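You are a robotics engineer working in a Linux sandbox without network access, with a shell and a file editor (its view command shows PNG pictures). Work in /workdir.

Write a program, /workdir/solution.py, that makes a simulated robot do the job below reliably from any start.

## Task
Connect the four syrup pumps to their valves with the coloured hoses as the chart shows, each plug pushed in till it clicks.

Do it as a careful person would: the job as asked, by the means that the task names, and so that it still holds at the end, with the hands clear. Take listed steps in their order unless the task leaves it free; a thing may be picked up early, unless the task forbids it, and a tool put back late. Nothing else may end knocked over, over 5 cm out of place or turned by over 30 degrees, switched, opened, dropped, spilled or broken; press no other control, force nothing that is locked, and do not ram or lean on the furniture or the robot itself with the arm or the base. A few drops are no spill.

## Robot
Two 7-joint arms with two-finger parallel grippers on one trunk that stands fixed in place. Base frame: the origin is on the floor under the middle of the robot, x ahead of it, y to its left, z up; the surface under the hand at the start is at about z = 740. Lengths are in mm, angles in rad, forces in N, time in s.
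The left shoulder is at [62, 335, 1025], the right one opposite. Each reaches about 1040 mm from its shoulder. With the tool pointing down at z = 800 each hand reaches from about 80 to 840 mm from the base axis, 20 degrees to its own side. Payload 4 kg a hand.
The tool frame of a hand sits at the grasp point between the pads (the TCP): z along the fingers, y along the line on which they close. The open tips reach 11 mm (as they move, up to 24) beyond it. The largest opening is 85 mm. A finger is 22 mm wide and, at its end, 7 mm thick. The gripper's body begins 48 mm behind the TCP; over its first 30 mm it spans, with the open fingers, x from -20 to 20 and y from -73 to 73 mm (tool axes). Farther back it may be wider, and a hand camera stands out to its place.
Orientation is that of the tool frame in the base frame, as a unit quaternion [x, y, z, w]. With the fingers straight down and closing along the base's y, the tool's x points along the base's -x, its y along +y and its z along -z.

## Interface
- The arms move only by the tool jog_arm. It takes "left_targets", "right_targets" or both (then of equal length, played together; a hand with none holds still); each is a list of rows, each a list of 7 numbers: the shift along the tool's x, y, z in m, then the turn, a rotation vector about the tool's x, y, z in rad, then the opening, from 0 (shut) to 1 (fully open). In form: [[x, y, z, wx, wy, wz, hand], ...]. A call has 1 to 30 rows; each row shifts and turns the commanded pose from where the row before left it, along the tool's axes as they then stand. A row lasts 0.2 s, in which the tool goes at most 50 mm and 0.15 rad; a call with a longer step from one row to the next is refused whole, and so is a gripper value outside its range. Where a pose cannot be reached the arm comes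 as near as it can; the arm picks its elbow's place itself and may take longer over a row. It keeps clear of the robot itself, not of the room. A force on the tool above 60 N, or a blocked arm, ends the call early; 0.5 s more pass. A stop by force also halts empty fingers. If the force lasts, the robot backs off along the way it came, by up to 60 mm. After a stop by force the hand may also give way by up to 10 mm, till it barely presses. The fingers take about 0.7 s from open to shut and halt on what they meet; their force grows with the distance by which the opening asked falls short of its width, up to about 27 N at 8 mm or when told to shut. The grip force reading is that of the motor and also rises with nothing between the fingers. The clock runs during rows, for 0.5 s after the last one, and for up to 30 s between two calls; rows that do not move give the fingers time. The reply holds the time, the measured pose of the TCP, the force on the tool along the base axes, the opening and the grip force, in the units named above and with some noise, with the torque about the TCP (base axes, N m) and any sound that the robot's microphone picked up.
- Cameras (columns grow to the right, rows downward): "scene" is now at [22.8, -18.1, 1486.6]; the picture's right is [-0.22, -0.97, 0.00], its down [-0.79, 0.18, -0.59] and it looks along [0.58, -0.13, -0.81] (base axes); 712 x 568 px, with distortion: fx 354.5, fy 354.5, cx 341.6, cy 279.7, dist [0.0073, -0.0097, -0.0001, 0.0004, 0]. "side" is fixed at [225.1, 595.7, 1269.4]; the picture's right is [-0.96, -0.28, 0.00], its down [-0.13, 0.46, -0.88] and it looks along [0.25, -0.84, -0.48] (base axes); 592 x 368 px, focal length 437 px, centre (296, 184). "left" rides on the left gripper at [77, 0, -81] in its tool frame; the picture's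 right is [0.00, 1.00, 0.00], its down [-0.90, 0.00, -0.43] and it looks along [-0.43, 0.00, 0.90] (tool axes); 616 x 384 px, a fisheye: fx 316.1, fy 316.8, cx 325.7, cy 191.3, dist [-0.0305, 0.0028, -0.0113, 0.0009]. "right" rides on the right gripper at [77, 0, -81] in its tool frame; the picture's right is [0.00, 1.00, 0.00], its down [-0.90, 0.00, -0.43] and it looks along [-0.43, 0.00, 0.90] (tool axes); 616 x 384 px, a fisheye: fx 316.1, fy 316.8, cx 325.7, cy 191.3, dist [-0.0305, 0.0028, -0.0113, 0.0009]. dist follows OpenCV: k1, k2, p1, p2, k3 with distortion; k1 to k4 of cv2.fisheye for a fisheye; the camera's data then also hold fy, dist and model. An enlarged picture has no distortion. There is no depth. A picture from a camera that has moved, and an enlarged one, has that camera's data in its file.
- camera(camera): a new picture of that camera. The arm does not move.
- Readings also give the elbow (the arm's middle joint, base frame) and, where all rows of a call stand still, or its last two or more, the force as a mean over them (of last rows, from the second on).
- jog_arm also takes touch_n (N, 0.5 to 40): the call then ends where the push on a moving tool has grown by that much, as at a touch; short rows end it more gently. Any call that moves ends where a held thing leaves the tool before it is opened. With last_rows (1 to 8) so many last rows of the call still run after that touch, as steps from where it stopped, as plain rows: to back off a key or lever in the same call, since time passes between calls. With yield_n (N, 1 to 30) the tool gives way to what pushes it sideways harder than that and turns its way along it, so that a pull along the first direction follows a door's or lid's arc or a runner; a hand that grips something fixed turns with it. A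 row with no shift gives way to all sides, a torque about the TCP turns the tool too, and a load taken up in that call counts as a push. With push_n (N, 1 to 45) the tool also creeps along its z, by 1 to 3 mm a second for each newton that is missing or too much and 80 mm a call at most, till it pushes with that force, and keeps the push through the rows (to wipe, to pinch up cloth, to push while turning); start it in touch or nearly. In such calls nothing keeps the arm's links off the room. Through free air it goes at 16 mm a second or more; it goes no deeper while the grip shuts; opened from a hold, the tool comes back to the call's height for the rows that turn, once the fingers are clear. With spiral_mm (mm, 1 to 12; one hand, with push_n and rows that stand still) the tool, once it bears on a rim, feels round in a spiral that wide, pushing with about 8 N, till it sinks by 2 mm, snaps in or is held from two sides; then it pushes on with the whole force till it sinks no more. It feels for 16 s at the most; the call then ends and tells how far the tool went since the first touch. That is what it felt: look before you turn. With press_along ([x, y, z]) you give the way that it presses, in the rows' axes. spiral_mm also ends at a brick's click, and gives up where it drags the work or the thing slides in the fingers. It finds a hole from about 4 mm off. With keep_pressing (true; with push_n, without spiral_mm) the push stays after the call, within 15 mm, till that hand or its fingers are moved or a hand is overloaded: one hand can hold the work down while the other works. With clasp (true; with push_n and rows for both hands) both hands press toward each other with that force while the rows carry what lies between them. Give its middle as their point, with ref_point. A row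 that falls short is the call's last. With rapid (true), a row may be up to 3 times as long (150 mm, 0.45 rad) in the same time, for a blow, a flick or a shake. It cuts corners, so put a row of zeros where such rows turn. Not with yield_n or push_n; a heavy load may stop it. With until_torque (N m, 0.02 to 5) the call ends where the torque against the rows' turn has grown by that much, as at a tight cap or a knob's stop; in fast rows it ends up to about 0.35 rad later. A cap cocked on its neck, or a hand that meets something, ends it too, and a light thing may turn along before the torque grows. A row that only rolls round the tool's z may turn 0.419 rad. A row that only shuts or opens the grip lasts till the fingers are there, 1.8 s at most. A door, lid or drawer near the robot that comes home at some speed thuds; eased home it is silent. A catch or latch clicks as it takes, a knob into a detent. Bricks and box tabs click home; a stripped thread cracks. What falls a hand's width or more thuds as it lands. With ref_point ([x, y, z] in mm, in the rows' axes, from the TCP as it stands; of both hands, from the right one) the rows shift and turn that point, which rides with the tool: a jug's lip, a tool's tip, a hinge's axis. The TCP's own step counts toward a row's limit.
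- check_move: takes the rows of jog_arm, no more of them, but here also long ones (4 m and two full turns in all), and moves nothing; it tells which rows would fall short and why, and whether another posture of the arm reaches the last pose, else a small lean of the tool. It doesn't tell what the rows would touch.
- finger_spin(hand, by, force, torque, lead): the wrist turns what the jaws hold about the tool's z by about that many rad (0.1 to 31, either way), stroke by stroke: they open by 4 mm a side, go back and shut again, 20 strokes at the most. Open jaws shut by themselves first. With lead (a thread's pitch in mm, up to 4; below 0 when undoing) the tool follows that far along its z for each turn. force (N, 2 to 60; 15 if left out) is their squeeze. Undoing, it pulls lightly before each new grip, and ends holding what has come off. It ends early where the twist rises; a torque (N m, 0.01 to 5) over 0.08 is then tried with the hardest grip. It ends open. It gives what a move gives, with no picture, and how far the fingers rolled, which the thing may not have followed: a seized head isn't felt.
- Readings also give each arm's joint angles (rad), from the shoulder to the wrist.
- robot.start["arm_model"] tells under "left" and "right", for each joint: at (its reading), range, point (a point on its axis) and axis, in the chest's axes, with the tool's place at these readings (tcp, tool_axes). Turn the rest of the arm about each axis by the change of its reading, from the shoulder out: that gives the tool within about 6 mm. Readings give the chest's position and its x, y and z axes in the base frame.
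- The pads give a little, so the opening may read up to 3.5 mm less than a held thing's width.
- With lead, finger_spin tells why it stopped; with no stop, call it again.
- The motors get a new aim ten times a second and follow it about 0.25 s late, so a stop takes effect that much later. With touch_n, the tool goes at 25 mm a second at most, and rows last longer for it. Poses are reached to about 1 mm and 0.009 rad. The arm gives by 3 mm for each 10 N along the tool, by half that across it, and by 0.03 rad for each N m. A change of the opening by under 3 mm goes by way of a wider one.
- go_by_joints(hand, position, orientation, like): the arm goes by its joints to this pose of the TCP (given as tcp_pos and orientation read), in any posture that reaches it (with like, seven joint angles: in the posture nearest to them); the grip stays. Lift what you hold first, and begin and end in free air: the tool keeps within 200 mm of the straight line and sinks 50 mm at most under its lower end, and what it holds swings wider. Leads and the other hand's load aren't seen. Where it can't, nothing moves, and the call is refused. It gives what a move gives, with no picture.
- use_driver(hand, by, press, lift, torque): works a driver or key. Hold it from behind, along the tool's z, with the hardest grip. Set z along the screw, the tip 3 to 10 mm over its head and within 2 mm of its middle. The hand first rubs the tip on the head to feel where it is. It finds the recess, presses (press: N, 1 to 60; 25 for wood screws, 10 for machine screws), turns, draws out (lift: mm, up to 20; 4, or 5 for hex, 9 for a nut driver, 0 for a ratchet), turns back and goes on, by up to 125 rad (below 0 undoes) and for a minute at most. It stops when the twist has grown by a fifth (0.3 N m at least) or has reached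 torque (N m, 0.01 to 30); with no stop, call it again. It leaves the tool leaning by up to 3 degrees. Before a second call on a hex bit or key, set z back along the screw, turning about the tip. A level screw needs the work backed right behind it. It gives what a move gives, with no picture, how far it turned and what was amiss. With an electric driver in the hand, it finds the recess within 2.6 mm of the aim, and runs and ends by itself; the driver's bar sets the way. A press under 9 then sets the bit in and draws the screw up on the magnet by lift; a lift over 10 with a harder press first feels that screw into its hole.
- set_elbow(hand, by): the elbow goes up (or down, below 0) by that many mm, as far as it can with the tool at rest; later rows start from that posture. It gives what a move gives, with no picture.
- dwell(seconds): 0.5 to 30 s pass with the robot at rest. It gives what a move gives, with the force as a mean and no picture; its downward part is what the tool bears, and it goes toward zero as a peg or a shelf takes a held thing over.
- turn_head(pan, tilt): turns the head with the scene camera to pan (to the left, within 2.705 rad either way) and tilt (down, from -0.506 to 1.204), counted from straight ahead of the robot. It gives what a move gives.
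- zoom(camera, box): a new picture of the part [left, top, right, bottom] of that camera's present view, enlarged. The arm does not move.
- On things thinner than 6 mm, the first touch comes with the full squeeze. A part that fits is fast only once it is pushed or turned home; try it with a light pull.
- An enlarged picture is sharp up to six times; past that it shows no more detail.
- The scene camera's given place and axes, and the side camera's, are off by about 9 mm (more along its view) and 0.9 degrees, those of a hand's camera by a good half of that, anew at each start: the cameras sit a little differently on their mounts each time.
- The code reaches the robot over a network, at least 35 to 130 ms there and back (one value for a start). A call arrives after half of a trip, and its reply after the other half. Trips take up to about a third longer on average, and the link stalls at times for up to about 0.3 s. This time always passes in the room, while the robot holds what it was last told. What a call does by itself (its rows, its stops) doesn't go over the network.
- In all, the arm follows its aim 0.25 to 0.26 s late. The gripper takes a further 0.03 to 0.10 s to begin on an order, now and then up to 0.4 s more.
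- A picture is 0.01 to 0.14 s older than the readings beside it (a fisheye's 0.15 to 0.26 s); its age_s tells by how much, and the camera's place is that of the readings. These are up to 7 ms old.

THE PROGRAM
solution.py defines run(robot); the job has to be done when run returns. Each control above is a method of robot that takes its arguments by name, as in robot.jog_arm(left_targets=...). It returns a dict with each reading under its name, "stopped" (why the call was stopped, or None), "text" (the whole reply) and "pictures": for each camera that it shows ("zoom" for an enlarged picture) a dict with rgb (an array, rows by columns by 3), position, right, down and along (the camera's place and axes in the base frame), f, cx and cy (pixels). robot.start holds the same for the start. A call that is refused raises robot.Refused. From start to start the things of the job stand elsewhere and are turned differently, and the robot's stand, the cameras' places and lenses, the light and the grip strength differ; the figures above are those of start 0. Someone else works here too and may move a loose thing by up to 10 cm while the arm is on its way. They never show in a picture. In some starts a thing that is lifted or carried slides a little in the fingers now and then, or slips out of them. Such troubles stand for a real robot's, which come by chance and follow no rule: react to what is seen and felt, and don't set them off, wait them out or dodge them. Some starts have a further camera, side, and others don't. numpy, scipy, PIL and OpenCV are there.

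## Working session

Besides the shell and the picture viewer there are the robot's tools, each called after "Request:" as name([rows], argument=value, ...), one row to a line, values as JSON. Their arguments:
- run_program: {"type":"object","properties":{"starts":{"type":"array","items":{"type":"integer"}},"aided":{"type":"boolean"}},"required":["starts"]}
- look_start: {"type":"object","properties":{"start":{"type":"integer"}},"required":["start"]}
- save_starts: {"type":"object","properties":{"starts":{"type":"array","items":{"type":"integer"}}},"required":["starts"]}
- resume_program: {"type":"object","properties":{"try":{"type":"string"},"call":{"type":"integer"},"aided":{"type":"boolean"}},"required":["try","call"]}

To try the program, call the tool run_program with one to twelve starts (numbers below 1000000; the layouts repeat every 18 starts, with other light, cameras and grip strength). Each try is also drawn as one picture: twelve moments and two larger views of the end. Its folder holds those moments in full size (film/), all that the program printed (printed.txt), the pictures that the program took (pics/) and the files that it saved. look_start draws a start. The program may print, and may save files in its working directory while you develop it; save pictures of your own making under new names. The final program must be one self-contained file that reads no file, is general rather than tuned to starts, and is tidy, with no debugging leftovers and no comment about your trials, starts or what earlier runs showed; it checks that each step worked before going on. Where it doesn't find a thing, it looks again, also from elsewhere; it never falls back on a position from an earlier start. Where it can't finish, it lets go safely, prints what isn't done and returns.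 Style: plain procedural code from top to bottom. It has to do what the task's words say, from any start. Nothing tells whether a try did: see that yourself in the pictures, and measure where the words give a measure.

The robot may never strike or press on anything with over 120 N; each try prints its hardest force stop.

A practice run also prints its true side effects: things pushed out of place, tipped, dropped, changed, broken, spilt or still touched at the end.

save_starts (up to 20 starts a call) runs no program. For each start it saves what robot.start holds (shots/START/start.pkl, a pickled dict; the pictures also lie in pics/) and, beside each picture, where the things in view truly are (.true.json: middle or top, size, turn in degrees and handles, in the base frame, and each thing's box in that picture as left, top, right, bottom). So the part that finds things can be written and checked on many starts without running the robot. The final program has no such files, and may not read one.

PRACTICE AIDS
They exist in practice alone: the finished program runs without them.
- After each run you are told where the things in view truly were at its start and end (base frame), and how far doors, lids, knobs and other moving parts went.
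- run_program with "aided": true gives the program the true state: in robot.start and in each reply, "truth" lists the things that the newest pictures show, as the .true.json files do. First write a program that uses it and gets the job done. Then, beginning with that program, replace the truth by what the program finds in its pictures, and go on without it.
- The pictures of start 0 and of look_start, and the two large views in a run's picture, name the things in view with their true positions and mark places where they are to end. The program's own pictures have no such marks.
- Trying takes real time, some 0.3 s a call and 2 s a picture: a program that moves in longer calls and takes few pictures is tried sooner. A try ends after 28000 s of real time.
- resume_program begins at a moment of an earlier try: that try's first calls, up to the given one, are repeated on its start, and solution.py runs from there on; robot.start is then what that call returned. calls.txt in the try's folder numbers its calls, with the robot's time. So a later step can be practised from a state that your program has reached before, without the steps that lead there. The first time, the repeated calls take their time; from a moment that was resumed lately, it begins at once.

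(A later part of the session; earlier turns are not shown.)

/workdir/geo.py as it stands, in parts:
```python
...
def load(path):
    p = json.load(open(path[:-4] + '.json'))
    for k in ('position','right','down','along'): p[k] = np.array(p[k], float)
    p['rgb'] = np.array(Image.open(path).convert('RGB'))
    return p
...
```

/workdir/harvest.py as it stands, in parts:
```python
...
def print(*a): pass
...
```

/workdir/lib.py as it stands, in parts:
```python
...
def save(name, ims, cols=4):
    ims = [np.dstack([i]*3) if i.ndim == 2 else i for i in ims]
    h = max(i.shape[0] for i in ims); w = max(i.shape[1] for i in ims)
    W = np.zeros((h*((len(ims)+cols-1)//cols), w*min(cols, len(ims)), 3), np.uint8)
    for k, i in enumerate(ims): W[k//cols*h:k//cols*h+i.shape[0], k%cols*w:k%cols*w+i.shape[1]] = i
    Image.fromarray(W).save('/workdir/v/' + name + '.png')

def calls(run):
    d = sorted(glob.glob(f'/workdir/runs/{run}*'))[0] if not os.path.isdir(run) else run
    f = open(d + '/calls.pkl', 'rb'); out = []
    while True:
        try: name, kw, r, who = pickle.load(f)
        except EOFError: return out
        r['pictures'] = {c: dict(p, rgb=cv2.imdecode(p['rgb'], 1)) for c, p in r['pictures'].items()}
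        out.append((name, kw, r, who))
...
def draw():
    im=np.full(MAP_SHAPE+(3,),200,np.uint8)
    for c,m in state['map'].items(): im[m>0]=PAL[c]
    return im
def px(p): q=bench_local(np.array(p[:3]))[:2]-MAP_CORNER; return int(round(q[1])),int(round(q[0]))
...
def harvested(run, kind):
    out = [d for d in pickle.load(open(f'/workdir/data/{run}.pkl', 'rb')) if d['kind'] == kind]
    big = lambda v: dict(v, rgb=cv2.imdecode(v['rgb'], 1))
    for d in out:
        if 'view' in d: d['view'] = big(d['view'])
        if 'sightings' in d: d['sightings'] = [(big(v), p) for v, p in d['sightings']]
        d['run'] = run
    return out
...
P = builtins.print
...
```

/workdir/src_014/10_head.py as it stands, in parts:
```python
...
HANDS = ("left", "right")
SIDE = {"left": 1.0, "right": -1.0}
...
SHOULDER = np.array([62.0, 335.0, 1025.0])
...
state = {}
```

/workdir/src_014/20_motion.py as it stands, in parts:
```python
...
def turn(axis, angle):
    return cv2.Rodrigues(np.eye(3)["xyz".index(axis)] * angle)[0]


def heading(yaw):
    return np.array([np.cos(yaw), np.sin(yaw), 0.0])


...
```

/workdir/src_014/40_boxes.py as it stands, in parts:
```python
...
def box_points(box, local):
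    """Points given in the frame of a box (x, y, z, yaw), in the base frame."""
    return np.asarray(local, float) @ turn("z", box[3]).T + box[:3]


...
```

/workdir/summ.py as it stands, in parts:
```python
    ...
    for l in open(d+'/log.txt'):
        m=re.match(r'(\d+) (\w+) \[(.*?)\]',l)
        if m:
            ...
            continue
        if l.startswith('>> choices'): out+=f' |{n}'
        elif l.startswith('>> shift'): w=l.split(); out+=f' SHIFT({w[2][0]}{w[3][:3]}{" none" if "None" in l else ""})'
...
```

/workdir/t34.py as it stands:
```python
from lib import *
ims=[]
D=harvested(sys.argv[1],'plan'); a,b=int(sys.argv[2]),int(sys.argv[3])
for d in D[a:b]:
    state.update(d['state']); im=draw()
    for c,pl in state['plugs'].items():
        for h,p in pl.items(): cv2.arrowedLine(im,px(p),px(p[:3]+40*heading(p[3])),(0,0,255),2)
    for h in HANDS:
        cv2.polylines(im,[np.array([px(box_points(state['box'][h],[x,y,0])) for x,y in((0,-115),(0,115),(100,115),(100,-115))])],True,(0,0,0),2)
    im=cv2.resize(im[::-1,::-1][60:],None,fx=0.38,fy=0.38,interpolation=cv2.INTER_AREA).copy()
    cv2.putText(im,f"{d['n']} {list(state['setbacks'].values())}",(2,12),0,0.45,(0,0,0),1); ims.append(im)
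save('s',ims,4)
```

View /workdir/v/s.png

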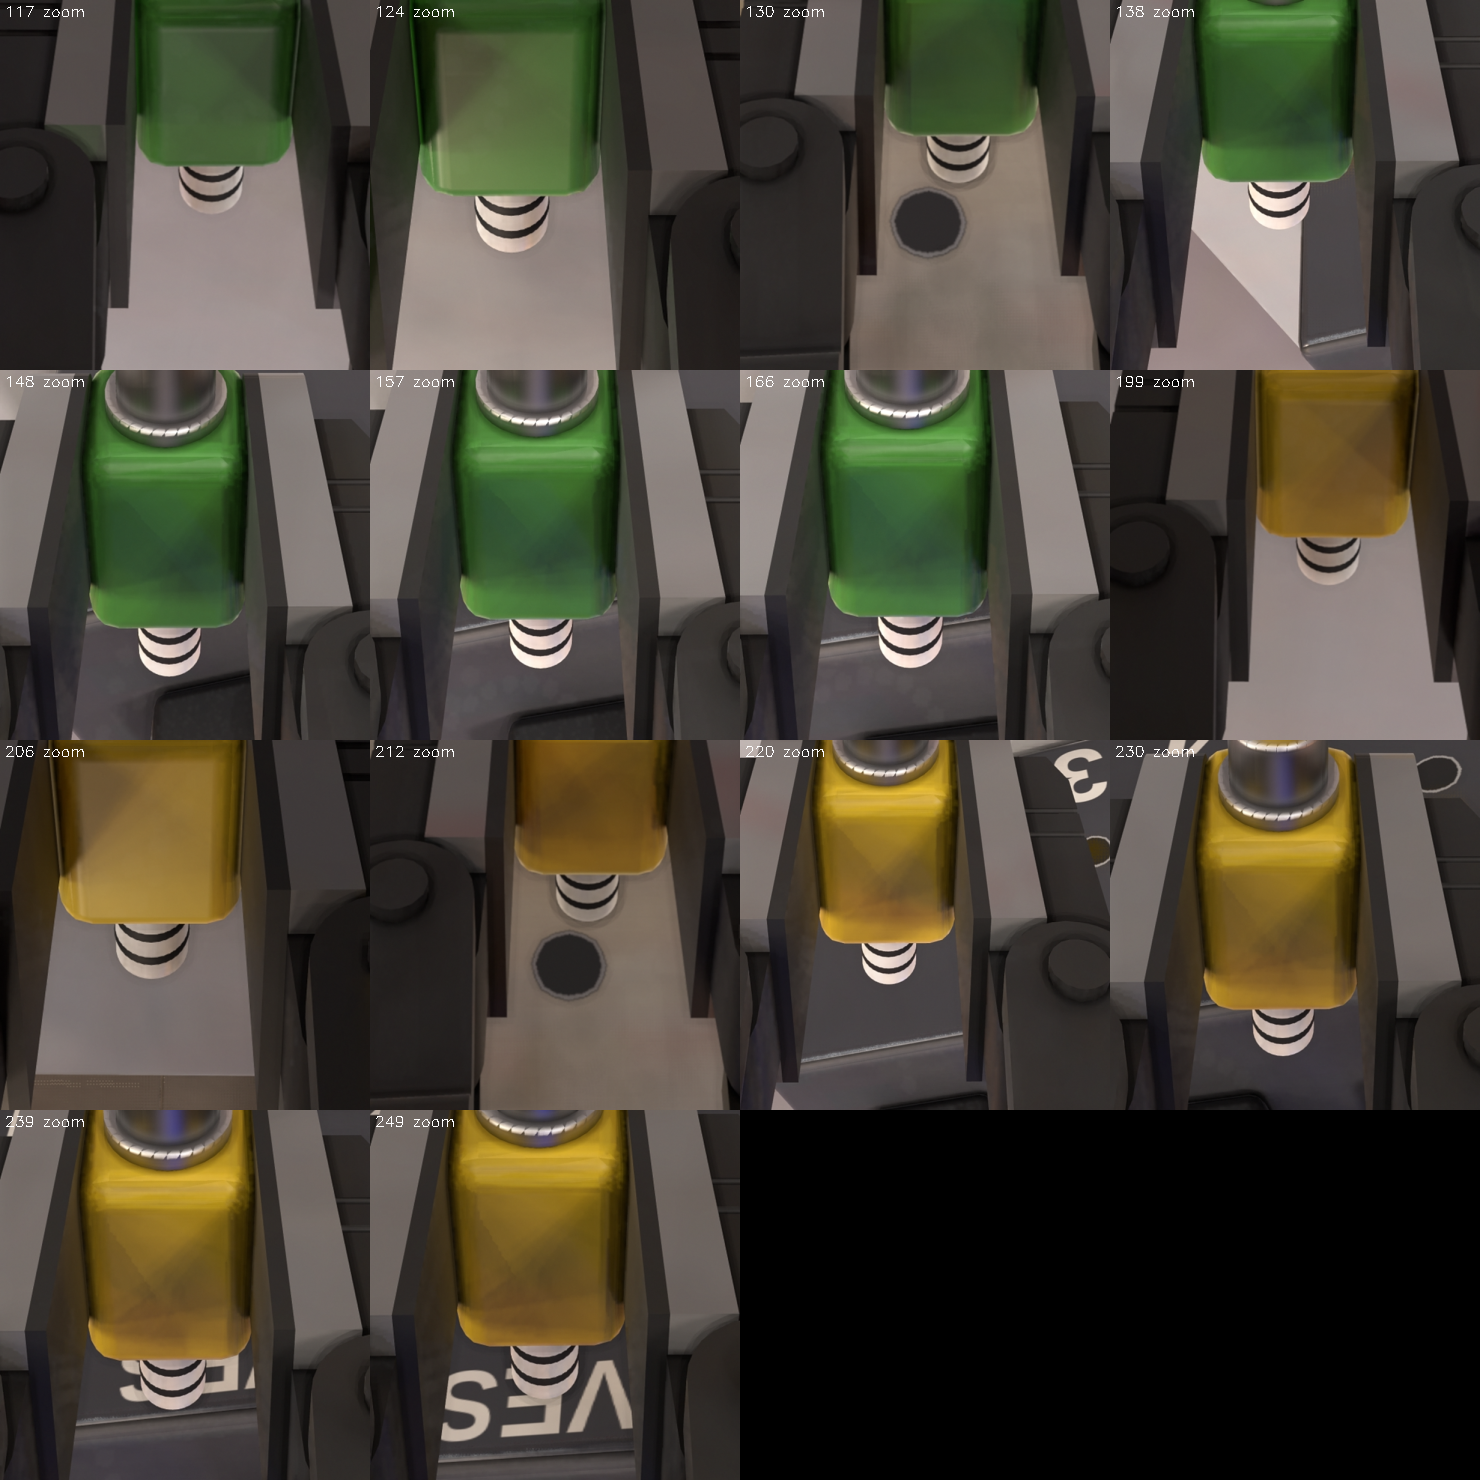

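```bash
cd /workdir; grep -l 'out of reach' runs/01[234]*/log.txt | while read f; do echo $f $(grep -c 'out of reach' $f) $(grep 'out of reach' $f | sed 's/.*\(left\|right\) hand out.*row [0-9]*: \([^(]*\).*/\1 \2/' | sort | uniq -c | tr -s ' ' | paste -sd';'); done; grep 'out of reach' runs/014_start25/log.txt | head -1; awk '/^[0-9]+ /{n=$1; w=$3} / r \[/ && n<130 {print n, w, $0}' runs/014_start25/log.txt | sed 's/F \[.*q/q/; s/<.*\] *[0-9.]* r/ /' | awk 'NR<22 || NR%3==0' | cut -c1-150; python3 -c "
import pickle
s=pickle.load(open('/workdir/shots/0/start.pkl','rb'))
for h in ('left','right'): print([ (round(j['range'][0],2),round(j['range'][1],2)) for j in s['arm_model'][h]['joints']])"; cat ikt.py | head -50
```

```text
runs/012_start3/log.txt 7 1 right joint 4 at its end ; 6 right joint 4, 6 at its end
runs/013_start3/log.txt 2 1 left joint 4 at its end ; 1 right joint 4 at its end
runs/013_start6/log.txt 5 5 left joint 4 at its end
runs/013_start9/log.txt 6 6 left joint 4 at its end
runs/014_start12/log.txt 3 3 right joint 1, 7 at its end
runs/014_start13/log.txt 2 1 left joint 4 at its end ; 1 right joint 4 at its end
runs/014_start14/log.txt 1 1 left joint 4 at its end
runs/014_start16/log.txt 1 1 left joint 4 at its end
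runs/014_start22/log.txt 2 1 left joint 4 at its end ; 1 right joint 4 at its end
runs/014_start23/log.txt 2 1 left joint 4 at its end ; 1 right joint 4 at its end
runs/014_start24/log.txt 1 1 left joint 4 at its end
runs/014_start25/log.txt 27 26 right joint 1, 7 at its end ; 1 right joint 3, 7 at its end
runs/014_start27/log.txt 1 1 left joint 4 at its end
     ['right hand out of reach, approached as far as the arm can: row 9 (row 9: joint 1, 7 at its end (1 is at the shoulder); short by 14.0 mm and 0.105 rad)']
2 [take_posture  [419.9, -350.4, 1069.9] ylr -11 -0 0 q [-0.64, 0.18, -0.69, 1.63, 0.11, 1.38, 2.88]
3 [move  [419.8, -350.2, 1069.9] ylr -11 0 -0 q [-0.64, 0.18, -0.69, 1.63, 0.12, 1.37, 2.87]
4 [move  [525.6, -261.5, 1125.4] ylr -3 17 -0 q [-0.39, 0.23, -0.76, 1.45, 0.28, 1.25, 2.7]
7 [move  [417.3, -349.4, 1071.4] ylr -11 1 0 q [-0.64, 0.16, -0.68, 1.64, 0.1, 1.37, 2.89]
17 [move  [518.5, -341.6, 885.9] ylr -3 28 0 q [-0.18, 0.35, -0.2, 2.22, 0.87, 0.12, 2.25]
19 [move  [531.6, -292.8, 903.5] ylr -43 26 0 q [0.36, 0.43, 0.03, 1.94, 0.66, 0.65, 1.55]
21 [move  [477.4, -301.4, 978.7] ylr -23 15 -0 q [-0.22, 0.22, -0.47, 1.9, 0.33, 0.86, 2.33]
23 [move  [547.2, -343.4, 913.9] ylr -3 -0 0 q [-0.35, 0.61, -0.52, 1.55, 0.32, 1.08, 2.85]
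25 [move  [420.0, -347.2, 1068.3] ylr -11 0 0 q [-0.54, 0.16, -0.58, 1.64, 0.09, 1.36, 2.89]
28 [move  [402.7, -381.7, 1142.0] ylr -3 0 -0 q [-1.05, 0.19, -1.1, 1.45, 0.18, 1.61, 3.06]
31 [move  [378.8, -480.3, 899.0] ylr -102 9 -0 q [-0.74, 0.36, -0.56, 2.04, 0.47, 0.85, 1.25]
41 [move  [383.1, -450.2, 899.6] ylr -101 9 -0 q [-0.69, 0.35, -0.61, 2.06, 0.48, 0.87, 1.16]
42 [move  [379.8, -464.0, 821.7] ylr -101 9 -0 q [-0.6, 0.52, -0.46, 2.16, 0.68, 0.63, 0.99]
44 [move  [380.1, -469.2, 792.8] ylr -101 9 -0 q [-0.56, 0.58, -0.39, 2.17, 0.76, 0.55, 0.92]
45 [move  [379.5, -473.4, 767.4] ylr -101 9 -0 q [-0.52, 0.64, -0.31, 2.19, 0.84, 0.47, 0.85]
46 [set_grip  [379.5, -473.4, 767.5] ylr -101 9 -0 q [-0.52, 0.64, -0.31, 2.19, 0.84, 0.47, 0.85]
48 [move  [378.9, -468.3, 800.2] ylr -101 9 -0 q [-0.57, 0.56, -0.4, 2.17, 0.74, 0.57, 0.94]
49 [move  [430.7, -468.1, 891.0] ylr -101 9 -0 q [-0.64, 0.46, -0.56, 1.92, 0.52, 0.91, 1.16]
50 [move  [517.6, -312.8, 886.6] ylr -0 10 0 q [-0.63, 0.67, -1.03, 1.87, 0.84, 0.87, 2.34]
51 [move  [539.3, -314.9, 802.7] ylr -0 10 0 q [-0.51, 0.82, -0.86, 1.89, 1.03, 0.72, 2.22]
61 [move  [549.8, -315.1, 803.0] ylr 0 9 -0 q [-0.51, 0.85, -0.87, 1.83, 1.0, 0.77, 2.26]
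64 [move  [571.1, -314.8, 803.7] ylr 0 8 -0 q [-0.49, 0.89, -0.87, 1.74, 0.97, 0.83, 2.33]
67 [move  [570.7, -314.9, 803.4] ylr 0 9 0 q [-0.5, 0.88, -0.87, 1.76, 0.98, 0.8, 2.31]
70 [move  [550.2, -313.8, 928.4] ylr 0 9 -0 q [-0.61, 0.68, -1.06, 1.68, 0.75, 1.04, 2.48]
88 [move  [460.9, -438.1, 1118.8] ylr -3 -0 -0 q [-1.01, 0.5, -1.29, 1.31, 0.49, 1.67, 2.9]
94 [move  [521.3, -454.0, 823.0] ylr -90 0 11 q [-0.73, 0.68, -0.63, 1.9, 0.66, 0.56, 1.28]
98 [set_grip  [535.2, -453.5, 769.6] ylr -91 0 11 q [-0.62, 0.78, -0.49, 1.89, 0.74, 0.44, 1.17]
101 [move  [496.0, -464.5, 770.2] ylr -89 0 12 q [-0.68, 0.73, -0.48, 2.01, 0.78, 0.36, 1.2]
104 [move  [466.1, -463.1, 928.2] ylr -89 0 12 q [-1.03, 0.44, -0.89, 1.93, 0.43, 0.76, 1.51]
118 [move  [336.0, -352.1, 899.5] ylr -86 9 -6 q [-2.18, -0.46, -1.92, 2.15, -0.31, 0.9, 2.1]
122 [move  [322.2, -374.5, 767.8] ylr -86 9 -6 q [-2.64, -0.68, -2.38, 2.36, -0.74, 0.42, 2.5]
126 [move  [326.2, -370.8, 890.8] ylr -86 9 -0 q [-2.16, -0.38, -1.85, 2.28, -0.32, 0.72, 2.15]
exec(open('base.py').read())
class R_: pass
robot=R_(); robot.start=pickle.load(open('shots/0/start.pkl','rb')); note(robot.start)
def ik(hand,p,R,q0,ey):
    def res(q):
        P,Q,pts=fk(robot,hand,q)
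        return np.r_[P-p,300*Rot.from_matrix(Q@R.T).as_rotvec(),0.01*(pts[3][1]-ey)]
    s=least_squares(res,q0); return s.x, fk(robot,hand,s.x)[2][3], np.abs(s.fun[:6]).max()
for p,yaw in [((535,-404,765),-90),((400,-470,765),-90),((300,-170,765),-90),((630,-423,800),0),((630,-258,800),0),((730,-423,800),0),((530,-423,800),0)]:
    for ey in (-400,-500,-600):
        print(p,yaw,ey,*ik('right',np.array(p),down(np.radians(yaw)),[0,.6,0,1.5,0,1,2.5],ey))Traceback (most recent call last):
  File "<string>", line 4, in <module>
    for h in ('left','right'): print([ (round(j['range'][0],2),round(j['range'][1],2)) for j in s['arm_model'][h]['joints']])
                                                                                                ~~~~~~~~~~~~~~~~~^^^^^^^^^^
KeyError: 'joints'
```

```bash
cd /workdir; python3 -c "
import pickle
s=pickle.load(open('/workdir/shots/0/start.pkl','rb'))
for h in ('left','right'):
    for k,v in s['arm_model'][h].items(): print(h,k,v)
"; grep -n -A14 'def fk' base.py; cat > t35.py <<'EOF'
import re,glob,sys,numpy as np
np.set_printoptions(precision=2,suppress=True,linewidth=150)
for f in sorted(glob.glob('runs/01[34]_*/log.txt')):
    Q={'l':[],'r':[]}; n=0
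    for l in open(f):
        m=re.match(r'(\d+) ',l)
        if m: n=int(m[1])
        m=re.match(r'\s+[\d.]+ ([lr]) .* q (\[.*\])',l)
        if m and n>3: Q[m[1]].append(eval(m[2]))
    o=f[5:-8]
    for h in 'lr':
        q=np.array(Q[h]); o+=f' | {h} q1 {q[:,0].min():.1f} {q[:,0].max():.1f} q2 {q[:,1].min():.2f} q3 {q[:,2].min():.1f} {q[:,2].max():.1f} q7 {q[:,6].min():.1f} {q[:,6].max():.1f}'
    print(o)
EOF
python3 t35.py
```

```text
left at [0.43616, 0.33091, -0.44087, 1.47027, 0.14155, 1.37148, 2.25793]
left range [[-3.05433, 3.05433], [-2.19911, 2.19911], [-3.05433, 3.05433], [0.03491, 2.53073], [-3.05433, 3.05433], [-2.04204, 2.04204], [-3.05433, 3.05433]]
left point [[60.0, 330.0, -128.4], [62.3, 334.9, 0.0], [126.9, 311.8, 199.0], [184.1, 278.8, 398.8], [308.9, 116.6, 358.6], [374.6, 36.2, 337.7], [374.5, 36.0, 170.2]]
left axis [[0.0, 0.0, -1.0], [0.4224, 0.9064, 0.0], [0.2945, -0.1372, 0.9458], [0.7479, 0.6492, -0.1387], [0.6215, -0.7581, -0.1974], [0.7733, 0.6341, -0.0004], [0.0001, -0.0008, -1.0]]
left slides [False, False, False, False, False, False, False]
left tcp [374.5, 35.9, 28.2]
left tool_axes [[-1.0, 0.0003, -0.0001], [0.0003, 1.0, -0.0008], [0.0001, -0.0008, -1.0]]
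right at [0.48852, 0.31067, 1.04109, 1.4872, -0.26773, 1.4947, -2.58989]
right range [[-3.05433, 3.05433], [-2.19911, 2.19911], [-3.05433, 3.05433], [0.03491, 2.53073], [-3.05433, 3.05433], [-2.04204, 2.04204], [-3.05433, 3.05433]]
right point [[60.0, -330.0, -128.4], [62.5, -334.7, 0.0], [122.3, -310.2, 200.3], [182.2, -274.7, 398.9], [362.4, -378.3, 381.7], [452.5, -433.5, 373.9], [452.8, -433.5, 206.4]]
right axis [[0.0, 0.0, 1.0], [-0.4694, 0.883, 0.0], [-0.27, -0.1435, -0.9521], [0.4884, 0.8318, -0.2639], [-0.8494, 0.5224, 0.0744], [0.5238, 0.8518, 0.0], [-0.0013, 0.0008, 1.0]]
right slides [False, False, False, False, False, False, False]
right tcp [453.0, -433.6, 64.4]
right tool_axes [[-1.0, -0.0003, -0.0013], [-0.0003, 1.0, -0.0008], [0.0013, -0.0008, -1.0]]
45:def fk(robot, hand, q):
46-    m = robot.start['arm_model'][hand] if 'arm_model' in robot.start else S['model'][hand]
47-    R = np.eye(3); t = np.zeros(3); pts = []
48-    for a, pt, ax, qi in zip(m['at'], m['point'], m['axis'], q):
49-        pt = np.array(pt); pts.append(R @ pt + t)
50-        Ri = Rot.from_rotvec(np.array(ax) / np.linalg.norm(ax) * (qi - a)).as_matrix()
51-        t = R @ (pt - Ri @ pt) + t; R = R @ Ri
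52-    c = np.array(S['r']['chest position'])
53-    return R @ np.array(m['tcp']) + t + c, R @ np.array(m['tool_axes']).T, np.array(pts) + c
54-def step(robot, hand, d, rest=2, n=1, **kw):
55-    p, R = pose(hand)
56-    g = S['grip'][hand]
57-    r = note(robot.jog_arm(**{hand + '_targets': [[*(R.T @ np.array(d) / 1000 / n).tolist(), 0, 0, 0, g]] * n + [[0]*6+[g]]*rest}, **kw))
58-    extra = [l for l in r['text'].split('\n') if not l.startswith(('left_', 'right_', 'clock', 'chest', 'head', 'left joints', 'right joints'))]
59-    print(r['clock'], hand, r[hand+'_tcp_pos'], 'F', r[hand+'_wrist_force'], 'M', r[hand+'_moment'], r[hand+'_grip_width'], r['stopped'], extra, [k for k in r if not k.startswith(('left_', 'right_', 'clock', 'chest', 'head', 'text', 'pict', 'stopped', 'left j', 'right j'))])
013_start2 | l q1 -1.0 0.8 q2 0.15 q3 -1.4 -0.2 q7 0.0 2.9 | r q1 -1.1 0.6 q2 -0.04 q3 -1.4 0.0 q7 -0.0 3.1
013_start3 | l q1 -0.9 0.6 q2 0.17 q3 -1.1 -0.2 q7 0.4 2.9 | r q1 -1.0 0.6 q2 0.07 q3 -1.2 0.4 q7 0.7 3.0
013_start6 | l q1 -0.9 0.9 q2 0.15 q3 -1.1 -0.1 q7 0.4 2.9 | r q1 -1.1 0.3 q2 0.36 q3 -1.7 -0.4 q7 -1.0 3.1
013_start9 | l q1 -0.9 0.7 q2 0.19 q3 -1.0 -0.2 q7 0.1 2.9 | r q1 -1.1 0.2 q2 0.26 q3 -1.6 -0.3 q7 0.2 2.8
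014_start12 | l q1 -0.5 0.9 q2 0.13 q3 -1.0 -0.1 q7 0.5 2.9 | r q1 -3.1 0.5 q2 -0.74 q3 -3.0 0.0 q7 0.2 3.1
014_start13 | l q1 -0.9 0.7 q2 0.16 q3 -1.1 -0.1 q7 0.4 2.9 | r q1 -1.0 0.5 q2 0.14 q3 -1.1 0.1 q7 0.5 2.9
014_start14 | l q1 -0.9 0.9 q2 0.11 q3 -1.0 -0.0 q7 0.4 3.0 | r q1 -1.3 0.6 q2 0.09 q3 -2.0 0.0 q7 -0.5 3.1
014_start15 | l q1 -1.0 0.7 q2 0.16 q3 -1.3 -0.2 q7 0.5 2.9 | r q1 -1.1 0.4 q2 0.08 q3 -1.6 -0.2 q7 -0.1 2.9
014_start16 | l q1 -0.6 1.0 q2 0.13 q3 -0.7 0.4 q7 0.5 3.0 | r q1 -1.1 0.3 q2 0.13 q3 -1.4 -0.1 q7 0.4 3.0
014_start17 | l q1 -1.0 0.4 q2 0.26 q3 -1.4 -0.4 q7 0.3 2.6 | r q1 -1.1 0.6 q2 0.14 q3 -1.5 -0.1 q7 0.3 3.0
014_start22 | l q1 -0.9 0.5 q2 0.15 q3 -1.0 -0.1 q7 0.9 2.9 | r q1 -0.9 0.5 q2 0.16 q3 -1.1 -0.1 q7 0.5 2.9
014_start23 | l q1 -1.0 0.7 q2 0.17 q3 -1.4 0.6 q7 0.1 2.9 | r q1 -1.1 0.1 q2 0.26 q3 -1.7 -0.1 q7 0.5 3.0
014_start24 | l q1 -0.7 0.7 q2 0.15 q3 -0.8 -0.1 q7 0.6 2.9 | r q1 -1.0 -0.0 q2 0.27 q3 -1.4 -0.2 q7 0.5 3.0
014_start25 | l q1 -0.9 0.9 q2 0.14 q3 -1.2 0.2 q7 -0.2 2.9 | r q1 -3.1 0.4 q2 -0.84 q3 -3.1 0.0 q7 0.4 3.1
014_start26 | l q1 -1.0 0.9 q2 0.14 q3 -1.2 -0.1 q7 0.4 2.9 | r q1 -1.1 0.5 q2 0.01 q3 -1.5 0.1 q7 0.2 3.1
014_start27 | l q1 -0.8 0.8 q2 0.16 q3 -1.0 -0.1 q7 0.3 2.9 | r q1 -1.1 1.1 q2 0.04 q3 -1.5 0.8 q7 0.6 3.0
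```

```bash
cd /workdir; cat > t36.py <<'EOF'
from lib import *
cs=calls(sys.argv[1]); a,b=int(sys.argv[2]),int(sys.argv[3]); h=sys.argv[4]; last=None
for n in range(a,b):
    name,kw,r,who=cs[n]
    if h+'_joint angles' in r and (h+'_targets' in kw or kw.get('hand')==h):
        p=np.array(r[h+'_tcp_pos'])
        if last is None or np.linalg.norm(p-last)>40 or name!='jog_arm':
            e=Rotation.from_matrix(Rotation.from_quat(r[h+'_orientation']).as_matrix()@turn('y',np.pi)).as_euler('ZXY',degrees=True)
            P(n,who[:28].ljust(28),p.round(),int(e[0]),'elbow',(np.array(r[h+'_elbow'])-SHOULDER*[1,SIDE[h],1]).round(),np.array(r[h+'_joint angles'])); last=p
EOF
python3 t36.py 014_start25 85 128 right; echo; python3 t36.py 014_start25 174 215 right; echo; python3 t36.py 014_start12 150 198 right
```

```text
88 move<survey<do_job           [ 461. -438. 1119.] -2 elbow [  98. -168.  371.] [-1.01  0.5  -1.29  1.31  0.49  1.67  2.9 ]
91 move<hover<shift_end<do_job  [ 538. -457.  901.] -94 elbow [ 214. -130.  333.] [-0.54  0.65 -0.61  1.57  0.59  1.1   1.22]
94 move<take<shift_end<do_job   [ 521. -454.  823.] -89 elbow [ 190. -173.  329.] [-0.73  0.68 -0.63  1.9   0.66  0.56  1.28]
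97 move<take<shift_end<do_job   [ 535. -453.  768.] -91 elbow [ 234. -168.  301.] [-0.62  0.78 -0.49  1.89  0.74  0.43  1.17]
100 move<set_down<shift_end<do_j [ 497. -464.  793.] -89 elbow [ 192. -179.  327.] [-0.73  0.7  -0.55  2.    0.73  0.42  1.24]
104 move<let_go<set_down<shift_e [ 466. -463.  928.] -89 elbow [  83. -149.  379.] [-1.03  0.44 -0.89  1.93  0.43  0.76  1.51]
105 move<survey<do_job           [ 360. -341. 1170.] -2 elbow [  10. -124.  400.] [-1.36  0.33 -1.77  1.46  0.32  1.74  2.73]
108 move<hover<connect<do_job    [ 325. -382.  900.] -88 elbow [ 72. 136. 394.] [-2.17 -0.35 -1.83  2.26 -0.29  0.75  2.12]
119 move<take<connect<do_job     [ 328. -366.  824.] -86 elbow [168. 171. 346.] [-2.43 -0.59 -2.13  2.28 -0.52  0.64  2.31]
122 move<take<connect<do_job     [ 322. -374.  768.] -85 elbow [230. 145. 323.] [-2.64 -0.68 -2.38  2.36 -0.73  0.42  2.5 ]
126 move<carry<bring_over<connec [ 326. -371.  891.] -85 elbow [ 77. 146. 388.] [-2.16 -0.38 -1.85  2.28 -0.32  0.72  2.15]
127 move<carry<bring_over<connec [ 456. -406.  887.] -27 elbow [147.  35. 394.] [-3.06 -0.37 -2.76  2.03 -0.17  0.63  3.06]

175 move<carry<lay_down<plug_in  [ 519. -399.  891.] -18 elbow [186.  44. 376.] [-3.04 -0.47 -2.81  1.84 -0.07  0.71  3.05]
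176 move<carry<lay_down<plug_in  [ 329. -437.  858.] -89 elbow [138.  73. 388.] [-2.79 -0.37 -2.27  2.29 -0.33  0.58  2.33]
177 move<set_down<lay_down<plug_ [ 329. -438.  796.] -89 elbow [207.  47. 366.] [-3.03 -0.52 -2.52  2.37 -0.58  0.35  2.56]
182 move<let_go<set_down<lay_dow [ 329. -418.  929.] -89 elbow [ 69. 104. 404.] [-2.31 -0.28 -1.83  2.18 -0.21  0.85  2.18]
183 move<gaps_at_sockets<check_c [ 420. -348. 1068.] -12 elbow [ 50.  27. 418.] [-3.05 -0.13 -2.91  1.65 -0.02  1.36  3.06]
190 move<hover<connect<do_job    [ 504. -464.  900.] -91 elbow [234.  95. 337.] [-2.84 -0.63 -2.29  1.7  -0.39  0.96  2.19]
201 move<take<connect<do_job     [ 504. -451.  818.] -89 elbow [271.  95. 309.] [-2.88 -0.74 -2.4   1.8  -0.48  0.74  2.25]
204 move<take<connect<do_job     [ 501. -459.  766.] -89 elbow [303.  90. 275.] [-2.92 -0.84 -2.44  1.83 -0.61  0.64  2.37]
208 move<carry<bring_over<connec [ 334. -454.  890.] -88 elbow [120.  93. 392.] [-2.62 -0.35 -2.05  2.23 -0.28  0.69  2.33]
209 move<carry<bring_over<connec [ 472. -388.  885.] -22 elbow [156.  34. 388.] [-3.06 -0.38 -2.83  2.   -0.13  0.63  3.06]

150 move<let_go<plug_in<connect  [ 564. -374.  833.] 0 elbow [ 240. -184.  289.] [-0.64  0.83 -0.9   1.75  0.89  0.84  2.5 ]
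151 move<let_go<plug_in<connect  [ 549. -375.  929.] 0 elbow [ 186. -176.  331.] [-0.74  0.68 -1.05  1.68  0.71  1.03  2.63]
152 move<survey<do_job           [ 401. -331. 1142.] -2 elbow [ 39. -90. 407.] [-1.06  0.27 -1.37  1.46  0.26  1.62  2.81]
155 move<hover<connect<do_job    [ 284. -324.  901.] -102 elbow [ 25. 194. 373.] [-1.78 -0.46 -1.57  2.31 -0.39  0.87  1.83]
166 move<take<connect<do_job     [ 291. -311.  822.] -101 elbow [128. 223. 331.] [-2.17 -0.64 -1.98  2.34 -0.65  0.75  2.04]
169 move<take<connect<do_job     [ 286. -318.  768.] -100 elbow [191. 219. 307.] [-2.35 -0.74 -2.21  2.41 -0.89  0.56  2.27]
173 move<carry<bring_over<connec [ 275. -313.  890.] -100 elbow [ 21. 194. 375.] [-1.74 -0.46 -1.59  2.36 -0.41  0.83  1.82]
174 move<carry<bring_over<connec [ 518. -210.  886.] 0 elbow [175. 100. 372.] [-2.72 -0.49 -2.87  1.79 -0.15  0.74  3.06]
175 move<carry<bring_over<connec [ 537. -209.  805.] 0 elbow [235. 112. 330.] [-2.79 -0.66 -2.94  1.81 -0.18  0.55  3.08]
192 move<let_go<plug_in<connect  [ 564. -209.  836.] 0 elbow [234. 105. 336.] [-2.81 -0.65 -2.96  1.7  -0.13  0.67  3.05]
193 move<let_go<plug_in<connect  [ 551. -210.  931.] 0 elbow [176. 101. 365.] [-2.73 -0.49 -2.85  1.62 -0.14  0.91  3.06]
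194 move<gaps_at_sockets<check_c [ 425. -342. 1066.] -11 elbow [ 56.  29. 418.] [-3.06 -0.14 -2.94  1.65 -0.02  1.35  3.06]
196 move<gaps_at_sockets<check_c [ 478. -328. 1039.] -9 elbow [109.  32. 404.] [-3.06 -0.27 -2.97  1.56 -0.03  1.3   3.06]
```

```bash
cd /workdir; (for s in 23 13 27 17; do python3 harvest.py 014_start$s src_014; done) & (for s in 14 15 25 26 12; do python3 harvest.py 014_start$s src_014; done); wait; python3 t34.py 014_start23 0 28; grep '>> choices\|>> shift' runs/014_start23/log.txt | tr -d "'" | sed 's/>> choices//; s/ 74[0-9.]* / /g; s/  */ /g' | paste -sd' ' | sed 's/ (\([a-z]*\),\([ a-z,]*\)) \[/\n\1\2 [/g' | cut -c1-170
```

```text
yellow red, green, brown [(yellow, right), (red, left)] >> shift right yellow [ 659.3 -234.6 -1.3] [ 601. -254.2 -1.4] {before: ()} 
yellow red, green, brown [(red, left)] >> shift left red [678.1 117.2 1.2] [519.8 131.6 1.6] {before: (yellow,)} 
green brown, red, yellow [(green, left)] >> shift left green [430. 115.5 1.6] [399.9 115.2 1.7] {before: ()} 
red yellow, green, brown [(red, left)] >> shift left red [533.6 128.9 1.1] [561.8 131.7 1.5] {before: ()} 
yellow red, green, brown [(yellow, right)] >> shift right yellow [ 500.3 -249.5 -1.6] [ 525. -252.4 -1.6] {before: ()} 
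yellow green, red, brown [] 
red yellow, green, brown [(red, right)] >> shift left red [564.5 133.3 1.4] [461.5 239.4 1.6] {far: True} 
yellow green, brown, red [(yellow, left)] >> shift left yellow [467.5 130.9 1.5] [547.9 117.6 1.3] {before: ()} 
yellow green, brown, red [(yellow, left)] >> shift left yellow [558.5 121.2 1.3] [589.9 117.8 1.2] {before: ()} 
yellow green, brown, red [(yellow, left)] >> shift right yellow [ 387.8 -352.6 -2. ] [ 519.4 -390.4 -1.6] {far: True} 
green yellow, brown, red [] 
yellow brown, red [(yellow, left)] >> shift left yellow [552.5 113.6 1.3] [581.9 115.7 1.5] {before: ()} 
brown yellow, red [(brown, left), (yellow, left)] >> shift left brown [517. 225.8 1.5] [487.5 235.5 1.5] {before: ()} 
brown yellow, red [(yellow, left)] 
red yellow [(red, right), (yellow, left)] >> shift right red [ 499.6 -263.6 -1.5] [ 471. -262.6 -1.7] {before: ()} 
red yellow [(yellow, left)] 
yellow [(yellow, left)] >> shift right yellow [ 518.6 -384.9 -1.7] [ 447.4 -394.7 -1.6] {far: True} 
yellow [(yellow, left)] >> shift right yellow [ 444.8 -395.1 -1.8] [ 505.4 -376.5 -1.6] {far: True} 
yellow [(yellow, left)] >> shift right yellow [ 505.5 -377. -1.6] [ 447.4 -394.7 -1.6] {far: True} 
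yellow [(yellow, left)] >> shift right yellow [ 446.1 -397.1 -1.7] [ 511.4 -392.5 -1.6] {far: True} 
yellow [(yellow, left)] >> shift right yellow [ 512.3 -392.5 -1.5] [ 447.4 -394.7 -1.6] {far: True} 
yellow [(yellow, left)] 
yellow [] >> shift right yellow [ 442. -395. -1.7] [ 503.4 -394.5 -1.6] {far: True} 
yellow [(yellow, left)] >> shift right yellow [ 504.7 -394.6 -1.6] [ 433.4 -394.7 -1.6] {far: True} 
yellow [(yellow, left)] 
yellow [(yellow, left)] 
yellow [] >> shift right yellow [ 429.5 -396.6 -1.7] [ 489.4 -380.5 -1.6] {far: True} 
yellow [(yellow, left)] >> shift right yellow [ 490.6 -380.7 -1.6] [ 419.4 -394.7 -1.6] {far: True} 
yellow [(yellow, left)] >> shift left yellow [558. 85.7 1.2] [491.9 103.5 1.4] {before: ()} 
yellow [(yellow, left)] >> shift right yellow [ 362.5 -382.4 -1.7] [ 447.4 -394.7 -1.6] {far: True} 
yellow []
```

View /workdir/v/s.png

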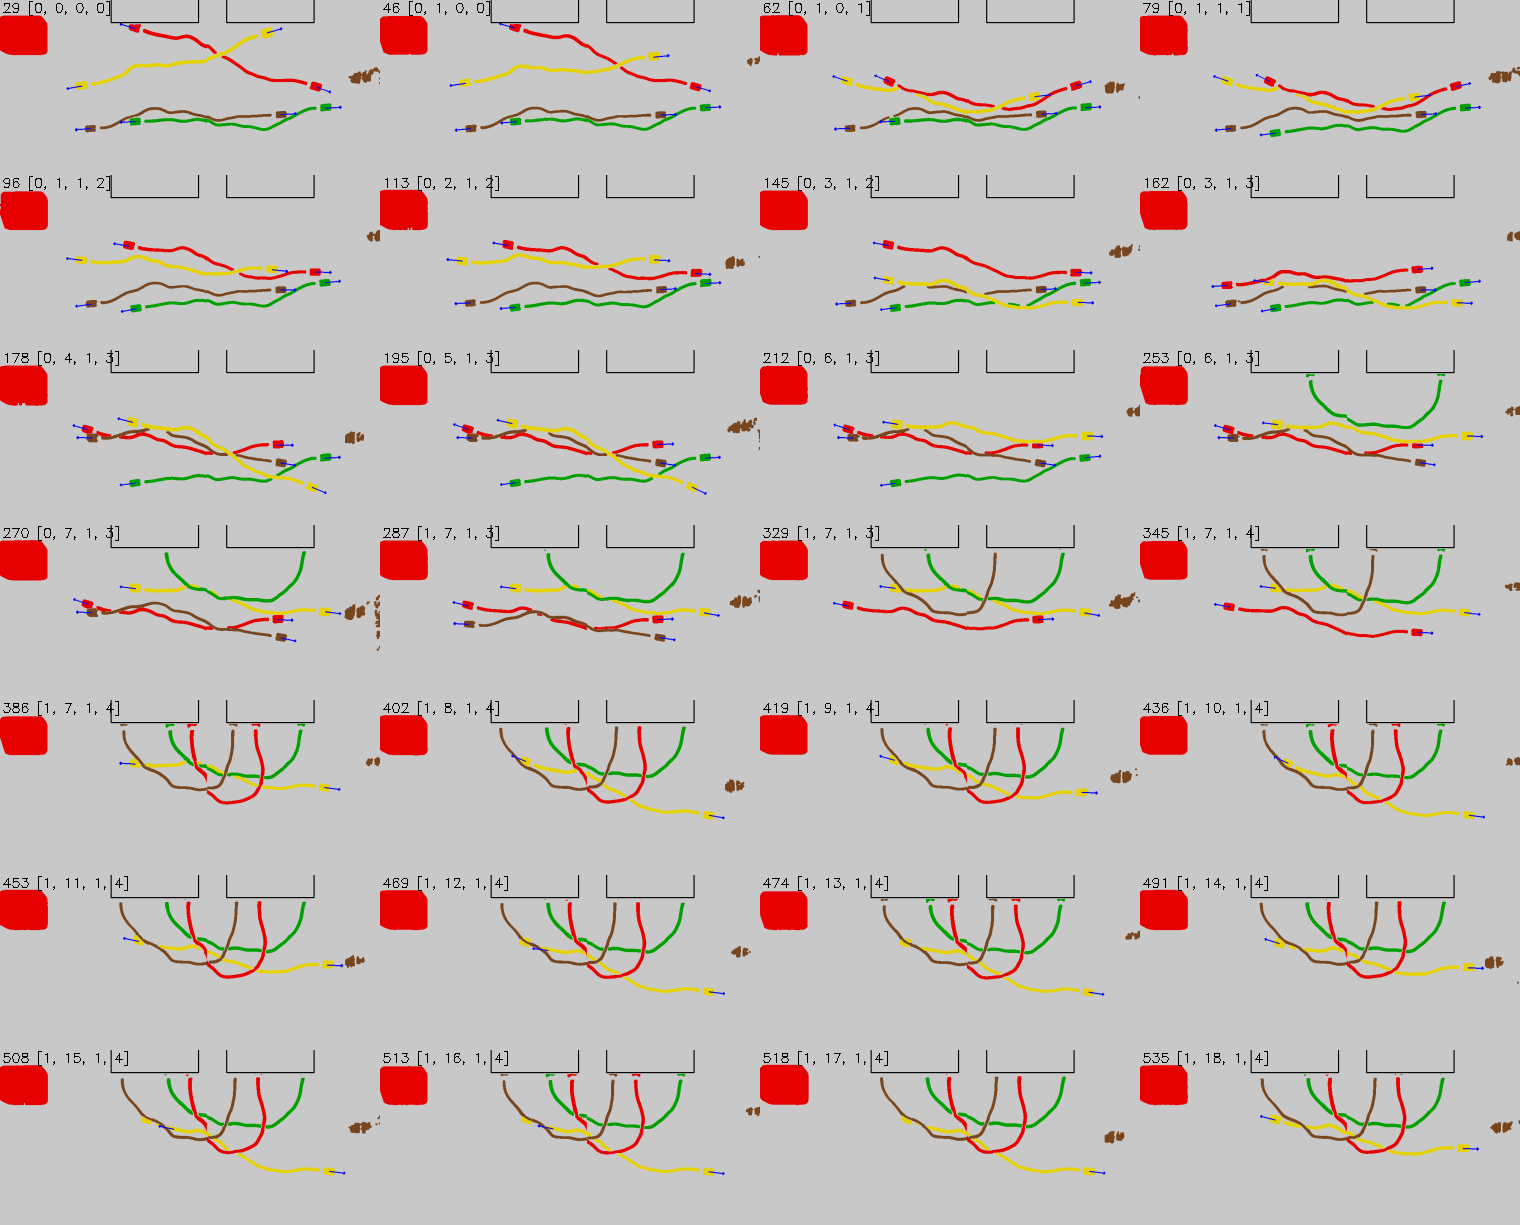

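```bash
cd /workdir; cat > t34.py <<'EOF'
from lib import *
import re
ims=[]
for spec in sys.argv[1:]:
    run,a,b=(spec.split(':')+['0','99'])[:3]
    D=harvested(run,'plan'); sh={}; n=0
    for l in open(f'runs/{run}/log.txt'):
        m=re.match(r'(\d+) ',l)
        if m: n=int(m[1])
        if l.startswith('>> shift'): sh[n]=[np.array(x.split(),float) for x in re.findall(r'\[(.*?)\]',l)[:2]]
    for k,d in list(enumerate(D))[int(a):int(b)]:
        state.update(d['state']); im=draw()
        for c,pl in state['plugs'].items():
            for h,p in pl.items(): cv2.line(im,px(p),px(p[:3]+30*heading(p[3])),(0,0,255),2)
        for h in HANDS:
            cv2.polylines(im,[np.array([px(box_points(state['box'][h],[x,y,0])) for x,y in((0,-115),(0,115),(100,115),(100,-115))])],True,(0,0,0),2)
        for n,(p,q) in sh.items():
            if d['n']<n<(D[k+1]['n'] if k+1<len(D) else 1e9): cv2.arrowedLine(im,px(p),px(q),(0,0,0),3,tipLength=0.2)
        im=cv2.resize(im[30:430,50:920][::-1,::-1],None,fx=0.345,fy=0.345,interpolation=cv2.INTER_AREA).copy()
        cv2.putText(im,f"{run[9:]}:{k} {d['n']} {list(state['setbacks'].values())}",(2,134),0,0.42,(0,0,0),1); ims.append(im)
save('s',ims,5)
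EOF
python3 t34.py 014_start14 014_start27 014_start15:0:5 014_start13 014_start25:4:10
```

```text
(no output)
```

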